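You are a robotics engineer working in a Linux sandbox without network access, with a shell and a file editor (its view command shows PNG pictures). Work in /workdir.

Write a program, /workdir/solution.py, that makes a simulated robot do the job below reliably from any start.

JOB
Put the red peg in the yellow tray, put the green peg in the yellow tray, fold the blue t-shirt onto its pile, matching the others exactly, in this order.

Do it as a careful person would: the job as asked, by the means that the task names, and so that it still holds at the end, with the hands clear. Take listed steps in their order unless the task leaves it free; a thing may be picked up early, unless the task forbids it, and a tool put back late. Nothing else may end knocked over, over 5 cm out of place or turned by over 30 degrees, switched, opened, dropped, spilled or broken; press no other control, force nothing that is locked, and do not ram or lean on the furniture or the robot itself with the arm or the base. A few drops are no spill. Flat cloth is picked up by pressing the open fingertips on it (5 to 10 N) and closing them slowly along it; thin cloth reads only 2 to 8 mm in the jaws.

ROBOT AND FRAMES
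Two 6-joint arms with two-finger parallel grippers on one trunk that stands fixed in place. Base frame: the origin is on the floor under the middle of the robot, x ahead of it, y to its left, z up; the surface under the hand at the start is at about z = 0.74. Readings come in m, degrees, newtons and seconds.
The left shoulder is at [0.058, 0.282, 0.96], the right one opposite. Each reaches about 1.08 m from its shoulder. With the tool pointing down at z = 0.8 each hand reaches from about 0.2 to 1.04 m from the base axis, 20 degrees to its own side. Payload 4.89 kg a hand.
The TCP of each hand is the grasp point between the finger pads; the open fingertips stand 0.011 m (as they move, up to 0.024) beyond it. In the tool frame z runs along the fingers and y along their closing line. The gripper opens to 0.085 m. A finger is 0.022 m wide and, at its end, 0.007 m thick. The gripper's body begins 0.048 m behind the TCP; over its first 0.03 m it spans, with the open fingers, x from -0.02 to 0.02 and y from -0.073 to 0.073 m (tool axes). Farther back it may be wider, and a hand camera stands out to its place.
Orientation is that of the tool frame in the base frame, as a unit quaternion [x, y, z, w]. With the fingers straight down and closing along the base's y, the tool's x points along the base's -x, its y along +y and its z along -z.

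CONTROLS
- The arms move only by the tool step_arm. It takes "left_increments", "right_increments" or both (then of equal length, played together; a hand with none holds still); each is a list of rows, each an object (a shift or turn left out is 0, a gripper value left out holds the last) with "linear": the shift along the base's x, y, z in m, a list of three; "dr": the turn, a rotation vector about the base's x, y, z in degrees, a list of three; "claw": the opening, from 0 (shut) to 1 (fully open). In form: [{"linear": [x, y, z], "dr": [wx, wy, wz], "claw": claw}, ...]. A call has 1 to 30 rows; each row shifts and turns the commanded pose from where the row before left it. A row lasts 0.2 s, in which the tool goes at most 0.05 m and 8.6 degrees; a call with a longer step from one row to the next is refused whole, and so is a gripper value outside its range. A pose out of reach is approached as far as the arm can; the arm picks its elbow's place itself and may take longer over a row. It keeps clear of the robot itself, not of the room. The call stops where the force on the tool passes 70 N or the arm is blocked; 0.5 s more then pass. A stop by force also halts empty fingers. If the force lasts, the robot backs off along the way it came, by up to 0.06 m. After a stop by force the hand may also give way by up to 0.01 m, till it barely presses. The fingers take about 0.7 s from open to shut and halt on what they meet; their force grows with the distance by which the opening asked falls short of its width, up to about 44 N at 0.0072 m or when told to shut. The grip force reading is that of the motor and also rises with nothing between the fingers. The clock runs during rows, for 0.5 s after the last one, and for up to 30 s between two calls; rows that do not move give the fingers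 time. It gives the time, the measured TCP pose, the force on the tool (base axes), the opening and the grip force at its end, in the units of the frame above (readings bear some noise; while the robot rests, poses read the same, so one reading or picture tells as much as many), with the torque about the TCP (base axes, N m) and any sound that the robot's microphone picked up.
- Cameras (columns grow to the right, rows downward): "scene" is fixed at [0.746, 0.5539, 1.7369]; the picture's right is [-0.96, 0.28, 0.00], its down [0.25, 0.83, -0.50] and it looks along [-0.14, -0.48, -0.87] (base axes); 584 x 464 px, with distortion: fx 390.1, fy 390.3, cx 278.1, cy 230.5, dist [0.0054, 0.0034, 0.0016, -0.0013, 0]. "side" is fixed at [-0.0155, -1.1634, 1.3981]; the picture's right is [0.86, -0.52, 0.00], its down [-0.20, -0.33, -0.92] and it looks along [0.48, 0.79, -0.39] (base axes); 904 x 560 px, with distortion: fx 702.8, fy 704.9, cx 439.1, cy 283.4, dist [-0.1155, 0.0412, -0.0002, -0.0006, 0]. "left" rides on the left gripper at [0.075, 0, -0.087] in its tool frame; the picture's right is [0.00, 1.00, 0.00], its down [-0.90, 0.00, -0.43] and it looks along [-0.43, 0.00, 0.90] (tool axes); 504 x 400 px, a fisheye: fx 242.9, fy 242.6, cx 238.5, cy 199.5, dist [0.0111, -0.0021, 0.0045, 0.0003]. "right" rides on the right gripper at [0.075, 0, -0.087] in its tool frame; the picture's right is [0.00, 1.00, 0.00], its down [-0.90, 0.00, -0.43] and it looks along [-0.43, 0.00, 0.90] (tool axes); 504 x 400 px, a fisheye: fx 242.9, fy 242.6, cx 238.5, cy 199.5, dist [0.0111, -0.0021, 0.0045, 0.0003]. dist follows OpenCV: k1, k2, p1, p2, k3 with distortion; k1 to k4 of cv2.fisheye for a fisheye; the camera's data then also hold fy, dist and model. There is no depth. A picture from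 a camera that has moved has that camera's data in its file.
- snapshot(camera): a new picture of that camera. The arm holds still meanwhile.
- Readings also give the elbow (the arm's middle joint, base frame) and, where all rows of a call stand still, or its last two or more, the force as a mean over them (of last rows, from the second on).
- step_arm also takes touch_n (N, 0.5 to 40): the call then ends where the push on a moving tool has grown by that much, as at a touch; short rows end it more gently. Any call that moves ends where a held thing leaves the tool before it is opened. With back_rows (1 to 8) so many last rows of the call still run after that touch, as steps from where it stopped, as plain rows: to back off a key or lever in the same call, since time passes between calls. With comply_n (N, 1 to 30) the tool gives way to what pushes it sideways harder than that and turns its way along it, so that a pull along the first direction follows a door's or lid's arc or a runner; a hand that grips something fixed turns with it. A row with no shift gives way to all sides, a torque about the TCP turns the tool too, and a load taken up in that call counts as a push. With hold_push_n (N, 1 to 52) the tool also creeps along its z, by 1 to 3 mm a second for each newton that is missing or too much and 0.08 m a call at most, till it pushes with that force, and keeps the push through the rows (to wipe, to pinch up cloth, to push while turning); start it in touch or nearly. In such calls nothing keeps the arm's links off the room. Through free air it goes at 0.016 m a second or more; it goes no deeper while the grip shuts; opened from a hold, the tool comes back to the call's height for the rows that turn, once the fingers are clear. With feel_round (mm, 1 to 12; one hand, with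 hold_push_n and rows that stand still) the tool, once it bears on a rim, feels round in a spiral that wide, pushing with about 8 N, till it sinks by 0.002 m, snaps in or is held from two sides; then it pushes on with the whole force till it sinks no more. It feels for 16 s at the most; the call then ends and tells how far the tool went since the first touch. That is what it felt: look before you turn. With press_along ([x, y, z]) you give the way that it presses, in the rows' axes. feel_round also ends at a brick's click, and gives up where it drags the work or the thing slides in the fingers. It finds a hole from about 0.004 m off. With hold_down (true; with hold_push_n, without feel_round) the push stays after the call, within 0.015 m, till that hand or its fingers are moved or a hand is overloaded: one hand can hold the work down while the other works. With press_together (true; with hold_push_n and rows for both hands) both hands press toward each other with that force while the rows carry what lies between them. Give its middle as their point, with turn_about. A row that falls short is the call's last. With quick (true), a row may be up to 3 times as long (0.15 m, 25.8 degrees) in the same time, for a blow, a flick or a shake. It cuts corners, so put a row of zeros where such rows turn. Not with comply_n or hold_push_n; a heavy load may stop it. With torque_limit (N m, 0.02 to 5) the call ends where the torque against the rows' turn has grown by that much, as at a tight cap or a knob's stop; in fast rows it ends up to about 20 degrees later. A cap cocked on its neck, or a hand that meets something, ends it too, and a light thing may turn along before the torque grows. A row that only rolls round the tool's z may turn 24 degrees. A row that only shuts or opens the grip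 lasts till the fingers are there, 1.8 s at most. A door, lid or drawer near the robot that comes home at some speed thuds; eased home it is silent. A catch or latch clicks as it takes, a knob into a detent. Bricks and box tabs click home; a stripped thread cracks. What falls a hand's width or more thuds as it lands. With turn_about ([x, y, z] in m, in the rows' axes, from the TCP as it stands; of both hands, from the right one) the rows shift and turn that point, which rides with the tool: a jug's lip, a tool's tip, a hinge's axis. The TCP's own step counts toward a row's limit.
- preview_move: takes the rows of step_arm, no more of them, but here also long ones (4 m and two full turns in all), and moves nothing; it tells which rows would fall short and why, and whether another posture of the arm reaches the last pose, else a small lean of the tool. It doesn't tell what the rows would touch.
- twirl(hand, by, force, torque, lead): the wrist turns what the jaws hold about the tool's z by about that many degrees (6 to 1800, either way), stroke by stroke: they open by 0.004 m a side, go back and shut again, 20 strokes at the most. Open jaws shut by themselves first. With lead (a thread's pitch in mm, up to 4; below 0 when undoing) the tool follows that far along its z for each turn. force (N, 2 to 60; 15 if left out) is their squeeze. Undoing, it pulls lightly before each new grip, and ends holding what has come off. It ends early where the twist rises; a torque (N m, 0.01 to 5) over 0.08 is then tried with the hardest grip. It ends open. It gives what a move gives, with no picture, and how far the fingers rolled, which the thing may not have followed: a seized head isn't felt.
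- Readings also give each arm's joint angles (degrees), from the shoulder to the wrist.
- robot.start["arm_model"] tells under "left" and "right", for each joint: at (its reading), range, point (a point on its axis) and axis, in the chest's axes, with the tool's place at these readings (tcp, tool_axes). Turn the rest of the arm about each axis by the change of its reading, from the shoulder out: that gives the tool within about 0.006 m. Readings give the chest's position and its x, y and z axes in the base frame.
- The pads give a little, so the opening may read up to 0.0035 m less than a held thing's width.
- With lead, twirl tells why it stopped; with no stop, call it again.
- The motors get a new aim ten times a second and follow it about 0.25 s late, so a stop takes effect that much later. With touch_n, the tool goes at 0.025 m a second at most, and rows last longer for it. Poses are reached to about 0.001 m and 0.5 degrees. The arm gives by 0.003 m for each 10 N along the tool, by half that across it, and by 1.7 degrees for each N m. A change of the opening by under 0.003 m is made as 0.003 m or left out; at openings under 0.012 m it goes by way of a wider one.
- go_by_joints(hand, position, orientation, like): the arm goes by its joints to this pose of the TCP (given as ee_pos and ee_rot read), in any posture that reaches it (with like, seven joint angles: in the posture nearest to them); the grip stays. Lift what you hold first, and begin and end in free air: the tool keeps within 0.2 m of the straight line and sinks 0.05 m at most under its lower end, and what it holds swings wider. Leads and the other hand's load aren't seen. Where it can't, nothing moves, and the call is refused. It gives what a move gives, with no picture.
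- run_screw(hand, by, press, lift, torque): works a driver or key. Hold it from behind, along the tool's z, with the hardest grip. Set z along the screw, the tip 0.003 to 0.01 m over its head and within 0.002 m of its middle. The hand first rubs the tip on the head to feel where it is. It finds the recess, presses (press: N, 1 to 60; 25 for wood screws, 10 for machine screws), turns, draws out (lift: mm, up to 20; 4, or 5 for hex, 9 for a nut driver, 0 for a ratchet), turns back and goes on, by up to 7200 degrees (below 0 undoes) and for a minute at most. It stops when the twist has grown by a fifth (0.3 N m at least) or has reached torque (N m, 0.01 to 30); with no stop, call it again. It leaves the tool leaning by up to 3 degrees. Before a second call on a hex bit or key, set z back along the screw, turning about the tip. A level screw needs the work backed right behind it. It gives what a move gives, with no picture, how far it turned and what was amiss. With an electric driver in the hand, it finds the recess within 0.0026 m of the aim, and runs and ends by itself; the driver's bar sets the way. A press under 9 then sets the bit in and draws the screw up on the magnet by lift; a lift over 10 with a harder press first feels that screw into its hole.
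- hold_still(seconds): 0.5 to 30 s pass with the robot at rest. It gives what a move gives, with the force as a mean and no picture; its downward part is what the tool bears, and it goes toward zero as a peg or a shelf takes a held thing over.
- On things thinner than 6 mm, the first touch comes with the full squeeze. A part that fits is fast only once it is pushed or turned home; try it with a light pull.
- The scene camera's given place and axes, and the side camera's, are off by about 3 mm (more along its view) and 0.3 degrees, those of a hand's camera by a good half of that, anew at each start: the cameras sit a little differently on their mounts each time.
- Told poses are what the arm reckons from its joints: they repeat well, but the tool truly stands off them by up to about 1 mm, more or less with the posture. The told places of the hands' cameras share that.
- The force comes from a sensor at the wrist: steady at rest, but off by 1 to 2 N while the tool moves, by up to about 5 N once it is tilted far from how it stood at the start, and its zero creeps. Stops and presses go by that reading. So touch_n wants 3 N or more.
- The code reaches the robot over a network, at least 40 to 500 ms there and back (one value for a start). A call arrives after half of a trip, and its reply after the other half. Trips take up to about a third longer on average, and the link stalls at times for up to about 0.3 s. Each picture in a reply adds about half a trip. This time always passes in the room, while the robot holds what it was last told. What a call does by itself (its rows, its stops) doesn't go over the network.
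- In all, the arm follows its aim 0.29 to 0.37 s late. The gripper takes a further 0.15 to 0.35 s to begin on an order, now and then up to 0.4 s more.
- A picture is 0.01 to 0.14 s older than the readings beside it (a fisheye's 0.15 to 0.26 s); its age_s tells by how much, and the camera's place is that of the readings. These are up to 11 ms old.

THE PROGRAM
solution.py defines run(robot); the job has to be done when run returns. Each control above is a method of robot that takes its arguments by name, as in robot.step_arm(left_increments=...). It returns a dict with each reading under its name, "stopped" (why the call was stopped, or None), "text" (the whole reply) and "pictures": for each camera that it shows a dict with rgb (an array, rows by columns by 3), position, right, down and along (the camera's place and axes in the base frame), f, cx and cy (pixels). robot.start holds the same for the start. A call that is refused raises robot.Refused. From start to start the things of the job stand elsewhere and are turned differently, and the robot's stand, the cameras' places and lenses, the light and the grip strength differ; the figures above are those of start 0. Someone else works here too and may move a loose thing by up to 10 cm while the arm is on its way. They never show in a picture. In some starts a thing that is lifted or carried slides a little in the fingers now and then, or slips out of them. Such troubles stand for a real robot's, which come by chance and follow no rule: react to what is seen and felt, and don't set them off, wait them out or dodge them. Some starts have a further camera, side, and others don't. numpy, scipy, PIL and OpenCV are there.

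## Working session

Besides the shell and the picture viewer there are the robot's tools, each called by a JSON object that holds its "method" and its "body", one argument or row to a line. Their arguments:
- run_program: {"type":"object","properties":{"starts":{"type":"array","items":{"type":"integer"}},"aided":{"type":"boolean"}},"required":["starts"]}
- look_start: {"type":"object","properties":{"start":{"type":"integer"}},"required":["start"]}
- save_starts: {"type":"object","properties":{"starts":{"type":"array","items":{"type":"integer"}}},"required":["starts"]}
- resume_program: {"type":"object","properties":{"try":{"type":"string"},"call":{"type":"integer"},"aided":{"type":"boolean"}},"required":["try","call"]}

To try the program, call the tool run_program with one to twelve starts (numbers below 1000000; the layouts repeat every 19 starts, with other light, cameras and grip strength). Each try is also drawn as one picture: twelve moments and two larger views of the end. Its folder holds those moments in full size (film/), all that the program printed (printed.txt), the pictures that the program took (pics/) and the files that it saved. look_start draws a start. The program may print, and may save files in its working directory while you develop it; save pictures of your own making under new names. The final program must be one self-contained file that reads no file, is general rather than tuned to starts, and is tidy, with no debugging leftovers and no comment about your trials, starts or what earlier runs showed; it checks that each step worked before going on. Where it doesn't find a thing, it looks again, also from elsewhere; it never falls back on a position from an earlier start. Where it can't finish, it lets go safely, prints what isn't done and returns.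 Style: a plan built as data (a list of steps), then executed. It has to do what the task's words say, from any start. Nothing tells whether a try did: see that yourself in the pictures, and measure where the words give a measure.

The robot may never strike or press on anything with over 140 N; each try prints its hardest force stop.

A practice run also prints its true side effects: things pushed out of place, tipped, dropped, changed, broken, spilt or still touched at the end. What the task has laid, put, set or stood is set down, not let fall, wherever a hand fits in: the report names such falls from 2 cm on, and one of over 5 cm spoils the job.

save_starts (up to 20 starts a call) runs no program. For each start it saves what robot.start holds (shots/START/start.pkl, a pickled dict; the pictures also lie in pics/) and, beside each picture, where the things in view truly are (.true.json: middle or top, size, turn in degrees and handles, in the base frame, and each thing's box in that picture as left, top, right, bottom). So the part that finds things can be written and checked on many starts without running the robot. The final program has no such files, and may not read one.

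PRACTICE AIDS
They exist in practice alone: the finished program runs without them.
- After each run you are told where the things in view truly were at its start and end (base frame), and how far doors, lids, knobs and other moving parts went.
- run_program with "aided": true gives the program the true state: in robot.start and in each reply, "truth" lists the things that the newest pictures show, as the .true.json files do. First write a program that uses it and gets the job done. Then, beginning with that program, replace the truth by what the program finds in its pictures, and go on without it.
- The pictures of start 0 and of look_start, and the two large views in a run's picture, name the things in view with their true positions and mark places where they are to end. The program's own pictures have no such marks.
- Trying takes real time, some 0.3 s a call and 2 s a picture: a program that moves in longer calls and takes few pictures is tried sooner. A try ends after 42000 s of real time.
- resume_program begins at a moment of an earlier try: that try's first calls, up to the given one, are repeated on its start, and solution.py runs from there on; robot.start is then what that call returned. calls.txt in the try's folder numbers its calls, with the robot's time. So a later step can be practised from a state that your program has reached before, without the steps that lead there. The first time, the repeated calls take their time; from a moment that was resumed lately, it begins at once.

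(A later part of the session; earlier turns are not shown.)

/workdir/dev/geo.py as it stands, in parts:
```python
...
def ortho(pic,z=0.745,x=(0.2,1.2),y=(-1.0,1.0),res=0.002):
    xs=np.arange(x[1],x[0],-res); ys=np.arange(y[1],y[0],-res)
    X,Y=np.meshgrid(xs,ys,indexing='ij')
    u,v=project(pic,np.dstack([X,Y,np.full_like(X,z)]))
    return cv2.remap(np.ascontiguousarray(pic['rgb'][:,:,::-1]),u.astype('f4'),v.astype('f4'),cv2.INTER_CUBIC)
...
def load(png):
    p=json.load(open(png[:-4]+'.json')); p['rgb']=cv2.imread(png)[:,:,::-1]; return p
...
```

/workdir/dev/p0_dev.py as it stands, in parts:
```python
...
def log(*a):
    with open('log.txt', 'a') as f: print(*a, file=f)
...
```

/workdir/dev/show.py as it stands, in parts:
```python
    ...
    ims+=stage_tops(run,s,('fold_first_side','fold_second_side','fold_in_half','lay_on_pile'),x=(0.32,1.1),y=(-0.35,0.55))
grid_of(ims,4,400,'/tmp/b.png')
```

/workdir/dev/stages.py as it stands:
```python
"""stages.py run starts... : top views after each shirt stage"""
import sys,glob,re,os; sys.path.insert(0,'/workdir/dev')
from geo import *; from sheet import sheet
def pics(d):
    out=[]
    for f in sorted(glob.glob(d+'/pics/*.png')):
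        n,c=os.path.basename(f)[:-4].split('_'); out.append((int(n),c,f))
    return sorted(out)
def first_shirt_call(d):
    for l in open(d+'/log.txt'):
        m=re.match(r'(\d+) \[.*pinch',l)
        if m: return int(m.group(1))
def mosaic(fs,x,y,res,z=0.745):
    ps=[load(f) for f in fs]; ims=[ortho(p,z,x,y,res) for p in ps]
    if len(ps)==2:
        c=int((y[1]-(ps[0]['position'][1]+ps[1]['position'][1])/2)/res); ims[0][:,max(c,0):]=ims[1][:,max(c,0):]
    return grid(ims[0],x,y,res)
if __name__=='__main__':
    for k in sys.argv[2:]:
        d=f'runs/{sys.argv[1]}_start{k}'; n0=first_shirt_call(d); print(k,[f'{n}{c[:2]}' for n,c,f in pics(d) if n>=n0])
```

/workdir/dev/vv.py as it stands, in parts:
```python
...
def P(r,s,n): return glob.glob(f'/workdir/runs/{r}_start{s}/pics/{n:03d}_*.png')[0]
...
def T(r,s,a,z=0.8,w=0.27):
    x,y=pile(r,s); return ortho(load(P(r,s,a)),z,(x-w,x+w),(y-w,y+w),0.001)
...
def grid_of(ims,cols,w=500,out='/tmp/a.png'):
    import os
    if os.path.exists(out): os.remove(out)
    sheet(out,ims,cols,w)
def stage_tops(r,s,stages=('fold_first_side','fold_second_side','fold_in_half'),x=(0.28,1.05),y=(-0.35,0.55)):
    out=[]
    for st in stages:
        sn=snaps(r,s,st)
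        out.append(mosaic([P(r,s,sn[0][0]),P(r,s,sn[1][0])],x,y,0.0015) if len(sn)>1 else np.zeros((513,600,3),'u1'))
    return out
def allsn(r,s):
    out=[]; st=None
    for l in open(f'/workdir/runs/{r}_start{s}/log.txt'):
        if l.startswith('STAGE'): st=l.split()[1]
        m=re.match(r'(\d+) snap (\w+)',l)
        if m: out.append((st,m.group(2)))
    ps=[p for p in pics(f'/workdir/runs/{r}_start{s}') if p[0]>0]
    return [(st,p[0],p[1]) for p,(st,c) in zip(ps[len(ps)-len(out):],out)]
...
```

{"method": "run_program", "body": {
  "starts": [22,27,33,39,40,53],
  "aided": false
}}

```text
start 22: the program ran to its end; ended at 273 s after 146 calls; force stops 0; side effects: none; picture: runs/023_start22/film.png
truly, at the start (base frame, m): red peg middle [0.677, 0.299, 0.748], turned 116.0 degrees; peg tray top [0.78, -0.49, 0.744], turned -90.0 degrees; green peg middle [0.838, 0.257, 0.748], turned 95.0 degrees; blue t-shirt middle [0.521, -0.057, 0.749], its own corners (two of the hem, then the upper outer ends) [[0.547, -0.08, 0.767], [0.507, 0.038, 0.75], [0.571, -0.164, 0.771], [0.543, 0.265, 0.741]], the middle of its top edge [0.679, -0.095, 0.742], 44% lying open; folded blue t-shirt middle [0.522, -0.486, 0.769], turned -89.0 degrees; yellow tray middle [0.78, -0.49, 0.755], turned -90.0 degrees; folded blue t-shirt middle [0.54, -0.493, 0.749], turned -91.0 degrees
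truly, at the end (base frame, m): red peg middle [0.78, -0.516, 0.752], turned -178.0 degrees; peg tray top [0.78, -0.49, 0.744], turned -90.0 degrees; green peg middle [0.781, -0.469, 0.752], turned -177.0 degrees; blue t-shirt middle [0.516, -0.486, 0.792], its own corners (two of the hem, then the upper outer ends) [[0.637, -0.401, 0.793], [0.645, -0.559, 0.791], [0.577, -0.554, 0.797], [0.576, -0.377, 0.804]], the middle of its top edge [0.7, -0.478, 0.781], 29% lying open; folded blue t-shirt middle [0.522, -0.486, 0.769], turned -89.0 degrees; folded blue t-shirt middle [0.54, -0.493, 0.749], turned -91.0 degrees; yellow tray middle [0.78, -0.49, 0.755], turned -90.0 degrees
Both pegs are in the tray and the shirt is folded on its pile.

start 27: the program ran to its end; ended at 289 s after 142 calls; force stops 0; side effects: none; picture: runs/023_start27/film.png
truly, at the start (base frame, m): red peg middle [0.882, 0.234, 0.748], turned -48.0 degrees; peg tray top [0.83, -0.54, 0.744], turned -90.0 degrees; green peg middle [0.742, 0.202, 0.748], turned -61.0 degrees; blue t-shirt middle [0.569, -0.093, 0.749], its own corners (two of the hem, then the upper outer ends) [[0.593, -0.117, 0.767], [0.56, 0.003, 0.75], [0.614, -0.202, 0.771], [0.606, 0.228, 0.741]], the middle of its top edge [0.725, -0.138, 0.742], 44% lying open; folded blue t-shirt middle [0.564, -0.543, 0.769], turned -86.0 degrees; folded blue t-shirt middle [0.581, -0.546, 0.749], turned -89.0 degrees; yellow tray middle [0.83, -0.54, 0.755], turned -90.0 degrees
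truly, at the end (base frame, m): red peg middle [0.828, -0.567, 0.752], turned -2.0 degrees; peg tray top [0.83, -0.54, 0.744], turned -90.0 degrees; green peg middle [0.833, -0.518, 0.752], turned 0.0 degrees; blue t-shirt middle [0.544, -0.547, 0.793], its own corners (two of the hem, then the upper outer ends) [[0.665, -0.489, 0.792], [0.673, -0.605, 0.796], [0.621, -0.668, 0.798], [0.59, -0.409, 0.785]], the middle of its top edge [0.728, -0.529, 0.781], 30% lying open; folded blue t-shirt middle [0.564, -0.543, 0.769], turned -86.0 degrees; folded blue t-shirt middle [0.581, -0.546, 0.749], turned -89.0 degrees; yellow tray middle [0.83, -0.54, 0.755], turned -90.0 degrees
Both pegs are in the tray and the shirt is folded on its pile.

start 33: the program ran to its end; ended at 316 s after 172 calls; force stops 0; side effects: none; picture: runs/023_start33/film.png
truly, at the start (base frame, m): red peg middle [0.818, 0.352, 0.748], turned -67.0 degrees; peg tray top [0.93, -0.59, 0.744], turned -90.0 degrees; green peg middle [0.791, 0.211, 0.748], turned 152.0 degrees; blue t-shirt middle [0.671, -0.157, 0.749], its own corners (two of the hem, then the upper outer ends) [[0.697, -0.18, 0.767], [0.657, -0.062, 0.75], [0.721, -0.264, 0.771], [0.693, 0.165, 0.741]], the middle of its top edge [0.829, -0.195, 0.742], 44% lying open; folded blue t-shirt middle [0.664, -0.576, 0.769], turned -88.0 degrees; folded blue t-shirt middle [0.682, -0.582, 0.749], turned -91.0 degrees
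truly, at the end (base frame, m): red peg middle [0.93, -0.614, 0.752], turned 1.0 degrees; peg tray top [0.93, -0.59, 0.744], turned -90.0 degrees; green peg middle [0.93, -0.566, 0.752], turned -179.0 degrees; blue t-shirt middle [0.646, -0.579, 0.792], its own corners (two of the hem, then the upper outer ends) [[0.773, -0.525, 0.788], [0.772, -0.617, 0.786], [0.717, -0.699, 0.795], [0.689, -0.451, 0.78]], the middle of its top edge [0.837, -0.569, 0.781], 30% lying open; folded blue t-shirt middle [0.663, -0.572, 0.769], turned -86.0 degrees; folded blue t-shirt middle [0.679, -0.568, 0.749], turned -88.0 degrees
Both pegs are in the tray and the shirt is folded on its pile.

start 39: the program ran to its end; ended at 280 s after 150 calls; force stops 0; side effects: none; picture: runs/023_start39/film.png
truly, at the start (base frame, m): red peg middle [0.635, 0.483, 0.748], turned 136.0 degrees; peg tray top [0.73, -0.39, 0.744], turned -90.0 degrees; green peg middle [0.414, 0.593, 0.748], turned 102.0 degrees; blue t-shirt middle [0.478, 0.073, 0.749], its own corners (two of the hem, then the upper outer ends) [[0.502, 0.048, 0.767], [0.474, 0.169, 0.75], [0.518, -0.038, 0.771], [0.531, 0.392, 0.741]], the middle of its top edge [0.633, 0.021, 0.742], 44% lying open; folded blue t-shirt middle [0.471, -0.409, 0.769], turned -87.0 degrees
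truly, at the end (base frame, m): red peg middle [0.729, -0.415, 0.752], turned 179.0 degrees; peg tray top [0.73, -0.39, 0.744], turned -90.0 degrees; green peg middle [0.728, -0.368, 0.752], turned 180.0 degrees; blue t-shirt middle [0.458, -0.41, 0.793], its own corners (two of the hem, then the upper outer ends) [[0.581, -0.321, 0.793], [0.599, -0.462, 0.787], [0.52, -0.556, 0.785], [0.512, -0.294, 0.798]], the middle of its top edge [0.637, -0.392, 0.781], 29% lying open; folded blue t-shirt middle [0.471, -0.409, 0.769], turned -87.0 degrees; folded blue t-shirt middle [0.488, -0.413, 0.749], turned -89.0 degrees; yellow tray middle [0.73, -0.39, 0.755], turned -90.0 degrees
Both pegs are in the tray and the shirt is folded on its pile.

start 40: the program ran to its end; ended at 298 s after 131 calls; force stops 0; side effects: none; picture: runs/023_start40/film.png
truly, at the start (base frame, m): red peg middle [0.622, 0.29, 0.748], turned -162.0 degrees; peg tray top [0.83, -0.54, 0.744], turned -90.0 degrees; green peg middle [0.883, 0.214, 0.748], turned -105.0 degrees; blue t-shirt middle [0.601, -0.088, 0.749], its own corners (two of the hem, then the upper outer ends) [[0.623, -0.114, 0.767], [0.602, 0.009, 0.75], [0.634, -0.201, 0.771], [0.672, 0.227, 0.741]], the middle of its top edge [0.751, -0.149, 0.742], 43% lying open; folded blue t-shirt middle [0.56, -0.574, 0.769], turned -86.0 degrees; folded blue t-shirt middle [0.576, -0.578, 0.749], turned -89.0 degrees
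truly, at the end (base frame, m): red peg middle [0.833, -0.57, 0.752], turned -178.0 degrees; peg tray top [0.83, -0.54, 0.744], turned -90.0 degrees; green peg middle [0.832, -0.522, 0.752], turned -177.0 degrees; blue t-shirt middle [0.544, -0.58, 0.792], its own corners (two of the hem, then the upper outer ends) [[0.672, -0.51, 0.792], [0.676, -0.63, 0.795], [0.634, -0.685, 0.798], [0.553, -0.422, 0.793]], the middle of its top edge [0.725, -0.563, 0.781], 30% lying open; folded blue t-shirt middle [0.56, -0.574, 0.769], turned -86.0 degrees; folded blue t-shirt middle [0.576, -0.578, 0.749], turned -89.0 degrees
Both pegs are in the tray and the shirt is folded on its pile.

start 53: the program ran to its end; ended at 283 s after 135 calls; force stops 0; side effects: none; picture: runs/023_start53/film.png
truly, at the start (base frame, m): red peg middle [0.572, 0.375, 0.748], turned -71.0 degrees; peg tray top [0.78, -0.49, 0.744], turned -90.0 degrees; green peg middle [0.788, 0.386, 0.748], turned 78.0 degrees; blue t-shirt middle [0.509, -0.037, 0.749], its own corners (two of the hem, then the upper outer ends) [[0.534, -0.061, 0.767], [0.501, 0.059, 0.75], [0.554, -0.146, 0.771], [0.548, 0.284, 0.741]], the middle of its top edge [0.666, -0.082, 0.742], 44% lying open; yellow tray middle [0.78, -0.49, 0.755], turned -90.0 degrees; folded blue t-shirt middle [0.51, -0.503, 0.769], turned -89.0 degrees; folded blue t-shirt middle [0.528, -0.509, 0.749], turned -91.0 degrees
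truly, at the end (base frame, m): red peg middle [0.775, -0.516, 0.752], turned -1.0 degrees; peg tray top [0.78, -0.49, 0.744], turned -90.0 degrees; green peg middle [0.777, -0.469, 0.752], turned -1.0 degrees; blue t-shirt middle [0.498, -0.506, 0.792], its own corners (two of the hem, then the upper outer ends) [[0.616, -0.388, 0.8], [0.636, -0.573, 0.789], [0.561, -0.618, 0.799], [0.553, -0.369, 0.794]], the middle of its top edge [0.678, -0.511, 0.781], 29% lying open; folded blue t-shirt middle [0.51, -0.503, 0.769], turned -89.0 degrees; folded blue t-shirt middle [0.528, -0.509, 0.749], turned -91.0 degrees
Both pegs are in the tray and the shirt is folded on its pile.
```

```bash
cd /workdir/dev; cat > res.py <<'EOF'
"""res.py run starts: strip, bundle, final + log lines"""
from vv import *
r=sys.argv[1]; ims=[]; fin=[]
for s in sys.argv[2:]:
    a=allsn(r,s); i=[k for k,x in enumerate(a) if x[0]=='fold_in_half'][-1]
    n=[x[1] for x in a[i+1:] if x[2]=='right'][0]
    im=ortho(load(P(r,s,n)),0.76,(0.33,0.81),(-0.36,0.12),0.001); cv2.putText(im,f'{r}/{s}',(5,25),0,0.8,(0,0,255),2); ims.append(im)
    n=[x[1] for x in a if x[2]=='right'][-1]
    im=T(r,s,n,0.79,0.24); cv2.putText(im,f'{r}/{s}',(5,25),0,0.8,(0,0,255),2); fin.append(im)
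    print('==',s); os.system(f"grep -E '^   (flat|one side|strip|bundle|neck by|on pile|SETBACK|SHORT|slide|push)' /workdir/runs/{r}_start{s}/log.txt | cut -c1-260")
grid_of(ims,3,600,'/tmp/b.png'); grid_of(fin,3,600)
EOF
python3 -u res.py 023 22 27 33 39 40 53
```

```text
== 22
   SHORT 0.002 left joints allow a turn about the tool's z of: [220.0, -120.0]
   SHORT 0.001 right joints allow a turn about the tool's z of: [190.0, -150.0]
   SHORT 0.002 right joints allow a turn about the tool's z of: [190.0, -160.0]
   SHORT 0.004 right joints allow a turn about the tool's z of: [260.0, -80.0]
   flat [0.558 0.391] 89.2 0.71 side 92.7 [-0.642 -0.256] 0.307 [0.554272   0.16117524]
   one side [0.55  0.405] 91.9 0.83 fold 90.0 [ 0.004 -0.13 ] sleeve [-0.154 -0.177] corner [-0.628 -0.068] 0.265
   strip [0.56 0.4 ] 91.9 0.87 90.0 [-0.     0.005] edges [[0.138, 0.138, 0.138, 0.138, 0.138, 0.141, 0.141, 0.138, 0.138, 0.141, 0.141, 0.141], [0.143, 0.141, 0.138, 0.138, 0.138, 0.136, 0.138, 0.136, 0.138, 0.138, 0.138, 0.143]]
   bundle [0.563 0.04 ] -90.0 hem [0.3   0.002] lengths [0.321, 0.355, 0.348, 0.355, 0.333] widths [[-0.138, 0.143], [-0.141, 0.143], [-0.143, 0.143], [-0.143, 0.143], [-0.141, 0.141]]
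   neck by print [0.34  0.001]
   slide 0.0
   push 0.0
   on pile Box([0.518, -0.4898], 0.6, [0.353, 0.2774]) [-0.172 -0.151] [0.185 0.149] neck [ 0.165 -0.001] Box([0.525, -0.4909], 0.6, [0.3569, 0.2996]) fill 0.923
== 27
   SHORT 0.004 left joints allow a turn about the tool's z of: [220.0, -120.0]
   SHORT 0.002 right joints allow a turn about the tool's z of: [190.0, -150.0]
   SHORT 0.002 left joints allow a turn about the tool's z of: [220.0, -120.0]
   SHORT 0.003 right joints allow a turn about the tool's z of: [190.0, -150.0]
   SHORT 0.013 right joints allow a turn about the tool's z of: [260.0, -90.0]
   flat [0.565 0.384] 89.2 0.93 side 88.0 [-0.648 -0.23 ] 0.304 [0.55414    0.16892415]
   one side [0.55  0.406] 89.7 0.91 fold 89.6 [ 0.    -0.137] sleeve [-0.162 -0.178] corner [-0.628 -0.073] 0.264
   strip [0.56  0.402] 89.2 0.93 90.2 [-0.    -0.004] edges [[0.134, 0.14, 0.14, 0.14, 0.138, 0.138, 0.138, 0.136, 0.136, 0.138, 0.139, 0.141], [0.138, 0.139, 0.139, 0.139, 0.139, 0.141, 0.141, 0.138, 0.138, 0.138, 0.138, 0.138]]
   bundle [0.558 0.03 ] -89.4 hem [ 0.28  -0.002] lengths [0.327, 0.334, 0.338, 0.356, 0.324] widths [[-0.142, 0.142], [-0.14, 0.139], [-0.14, 0.139], [-0.141, 0.141], [-0.141, 0.145]]
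   neck by print [ 0.346 -0.003]
   slide 0.0
   push 0.0
   on pile Box([0.5601, -0.5465], 3.7, [0.3498, 0.2751]) [-0.184 -0.152] [0.176 0.147] neck [ 0.167 -0.005] Box([0.5562, -0.5492], 3.7, [0.36, 0.2985]) fill 0.914
== 33
   SHORT 0.001 left joints allow a turn about the tool's z of: [220.0, -120.0]
   SHORT 0.003 right joints allow a turn about the tool's z of: [190.0, -150.0]
   SHORT 0.003 left joints allow a turn about the tool's z of: [220.0, -120.0]
   SHORT 0.003 right joints allow a turn about the tool's z of: [190.0, -150.0]
   SHORT 0.011 right joints allow a turn about the tool's z of: [260.0, -90.0]
   flat [0.644 0.377] 88.3 0.82 side 86.9 [-0.646 -0.222] 0.293 [0.63062316 0.15788993]
   one side [0.593 0.397] 89.0 0.93 fold 90.4 [-0.003 -0.132] sleeve [-0.166 -0.171] corner [-0.627 -0.069] 0.257
   strip [0.601 0.392] 88.9 0.94 90.9 [0.    0.006] edges [[0.135, 0.135, 0.136, 0.137, 0.135, 0.138, 0.137, 0.135, 0.138, 0.139, 0.137, 0.138], [0.129, 0.136, 0.135, 0.14, 0.139, 0.138, 0.137, 0.137, 0.138, 0.138, 0.139, 0.141]]
   bundle [0.607 0.027] -86.7 hem [ 0.288 -0.007] lengths [0.325, 0.342, 0.348, 0.355, 0.33] widths [[-0.137, 0.147], [-0.144, 0.141], [-0.147, 0.14], [-0.149, 0.15], [-0.15, 0.152]]
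   neck by print [ 0.346 -0.011]
   slide 0.06
   push 0.08
   on pile Box([0.6576, -0.5809], 4.8, [0.3508, 0.2789]) [-0.181 -0.152] [0.188 0.15 ] neck [ 0.166 -0.009] Box([0.661, -0.5816], 4.8, [0.369, 0.3013]) fill 0.911
== 39
   SHORT 0.003 left joints allow a turn about the tool's z of: [220.0, -120.0]
   SHORT 0.001 right joints allow a turn about the tool's z of: [180.0, -160.0]
   SHORT 0.003 left joints allow a turn about the tool's z of: [220.0, -120.0]
   SHORT 0.002 right joints allow a turn about the tool's z of: [180.0, -160.0]
   SHORT 0.013 right joints allow a turn about the tool's z of: [250.0, -90.0]
   flat [0.564 0.463] 89.3 0.94 side 90.6 [-0.647 -0.242] 0.307 [0.557804   0.24845126]
   one side [0.544 0.469] 90.4 0.9 fold 90.9 [-0.001 -0.141] sleeve [-0.163 -0.178] corner [-0.634 -0.08 ] 0.268
   strip [0.548 0.465] 89.7 0.95 91.7 [-0.    -0.004] edges [[0.134, 0.136, 0.137, 0.136, 0.135, 0.137, 0.136, 0.135, 0.136, 0.14, 0.142, 0.141], [0.135, 0.133, 0.133, 0.135, 0.139, 0.137, 0.138, 0.137, 0.138, 0.137, 0.138, 0.139]]
   bundle [0.555 0.099] -88.2 hem [ 0.293 -0.   ] lengths [0.324, 0.346, 0.338, 0.35, 0.329] widths [[-0.141, 0.138], [-0.139, 0.141], [-0.138, 0.144], [-0.162, 0.145], [-0.141, 0.143]]
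   neck by print [ 0.341 -0.004]
   slide 0.0
   push 0.0
   on pile Box([0.4683, -0.4102], 2.6, [0.3544, 0.2787]) [-0.179 -0.164] [0.179 0.146] neck [ 0.163 -0.003] Box([0.4688, -0.4191], 2.6, [0.3577, 0.3096]) fill 0.865
== 40
   SHORT 0.002 right joints allow a turn about the tool's z of: [190.0, -150.0]
   SHORT 0.002 left joints allow a turn about the tool's z of: [220.0, -120.0]
   SHORT 0.002 right joints allow a turn about the tool's z of: [190.0, -150.0]
   SHORT 0.007 right joints allow a turn about the tool's z of: [260.0, -80.0]
   flat [0.572 0.388] 88.6 0.95 side 87.6 [-0.654 -0.228] 0.31 [0.5579399  0.17072313]
   one side [0.563 0.405] 88.7 0.94 fold 88.7 [-0.    -0.145] sleeve [-0.163 -0.186] corner [-0.64  -0.078] 0.273
   strip [0.573 0.398] 88.4 0.96 89.4 [-0.   -0.01] edges [[0.134, 0.136, 0.138, 0.14, 0.14, 0.142, 0.141, 0.141, 0.14, 0.142, 0.142, 0.141], [0.137, 0.138, 0.138, 0.141, 0.142, 0.14, 0.14, 0.141, 0.141, 0.142, 0.14, 0.143]]
   bundle [0.553 0.035] -90.1 hem [0.299 0.004] lengths [0.328, 0.351, 0.343, 0.357, 0.326] widths [[-0.144, 0.145], [-0.143, 0.143], [-0.143, 0.146], [-0.146, 0.146], [-0.146, 0.146]]
   neck by print [0.344 0.003]
   slide 0.0
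   push 0.0
   on pile Box([0.5542, -0.5827], 3.3, [0.3549, 0.2802]) [-0.18  -0.158] [0.181 0.157] neck [ 0.163 -0.001] Box([0.5548, -0.5832], 3.3, [0.3607, 0.3156]) fill 0.885
== 53
   SHORT 0.003 right joints allow a turn about the tool's z of: [190.0, -160.0]
   SHORT 0.002 right joints allow a turn about the tool's z of: [190.0, -160.0]
   SHORT 0.013 right joints allow a turn about the tool's z of: [260.0, -90.0]
   flat [0.57  0.383] 88.3 0.95 side 87.3 [-0.656 -0.231] 0.307 [0.55989623 0.16855961]
   one side [0.551 0.401] 90.4 0.92 fold 89.7 [ 0.002 -0.135] sleeve [-0.158 -0.177] corner [-0.632 -0.069] 0.266
   strip [0.557 0.395] 89.7 0.94 90.3 [0.    0.003] edges [[0.135, 0.136, 0.141, 0.141, 0.141, 0.139, 0.14, 0.14, 0.14, 0.14, 0.141, 0.141], [0.136, 0.138, 0.138, 0.14, 0.14, 0.137, 0.139, 0.139, 0.139, 0.139, 0.141, 0.143]]
   bundle [0.561 0.033] -90.0 hem [0.298 0.002] lengths [0.325, 0.358, 0.343, 0.358, 0.332] widths [[-0.145, 0.139], [-0.142, 0.142], [-0.142, 0.14], [-0.142, 0.147], [-0.144, 0.142]]
   neck by print [ 0.347 -0.007]
   slide 0.0
   push 0.0
   on pile Box([0.5048, -0.505], 0.0, [0.352, 0.278]) [-0.176 -0.159] [0.18  0.143] neck [ 0.168 -0.013] Box([0.507, -0.5132], 0.0, [0.3555, 0.3015]) fill 0.91
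```

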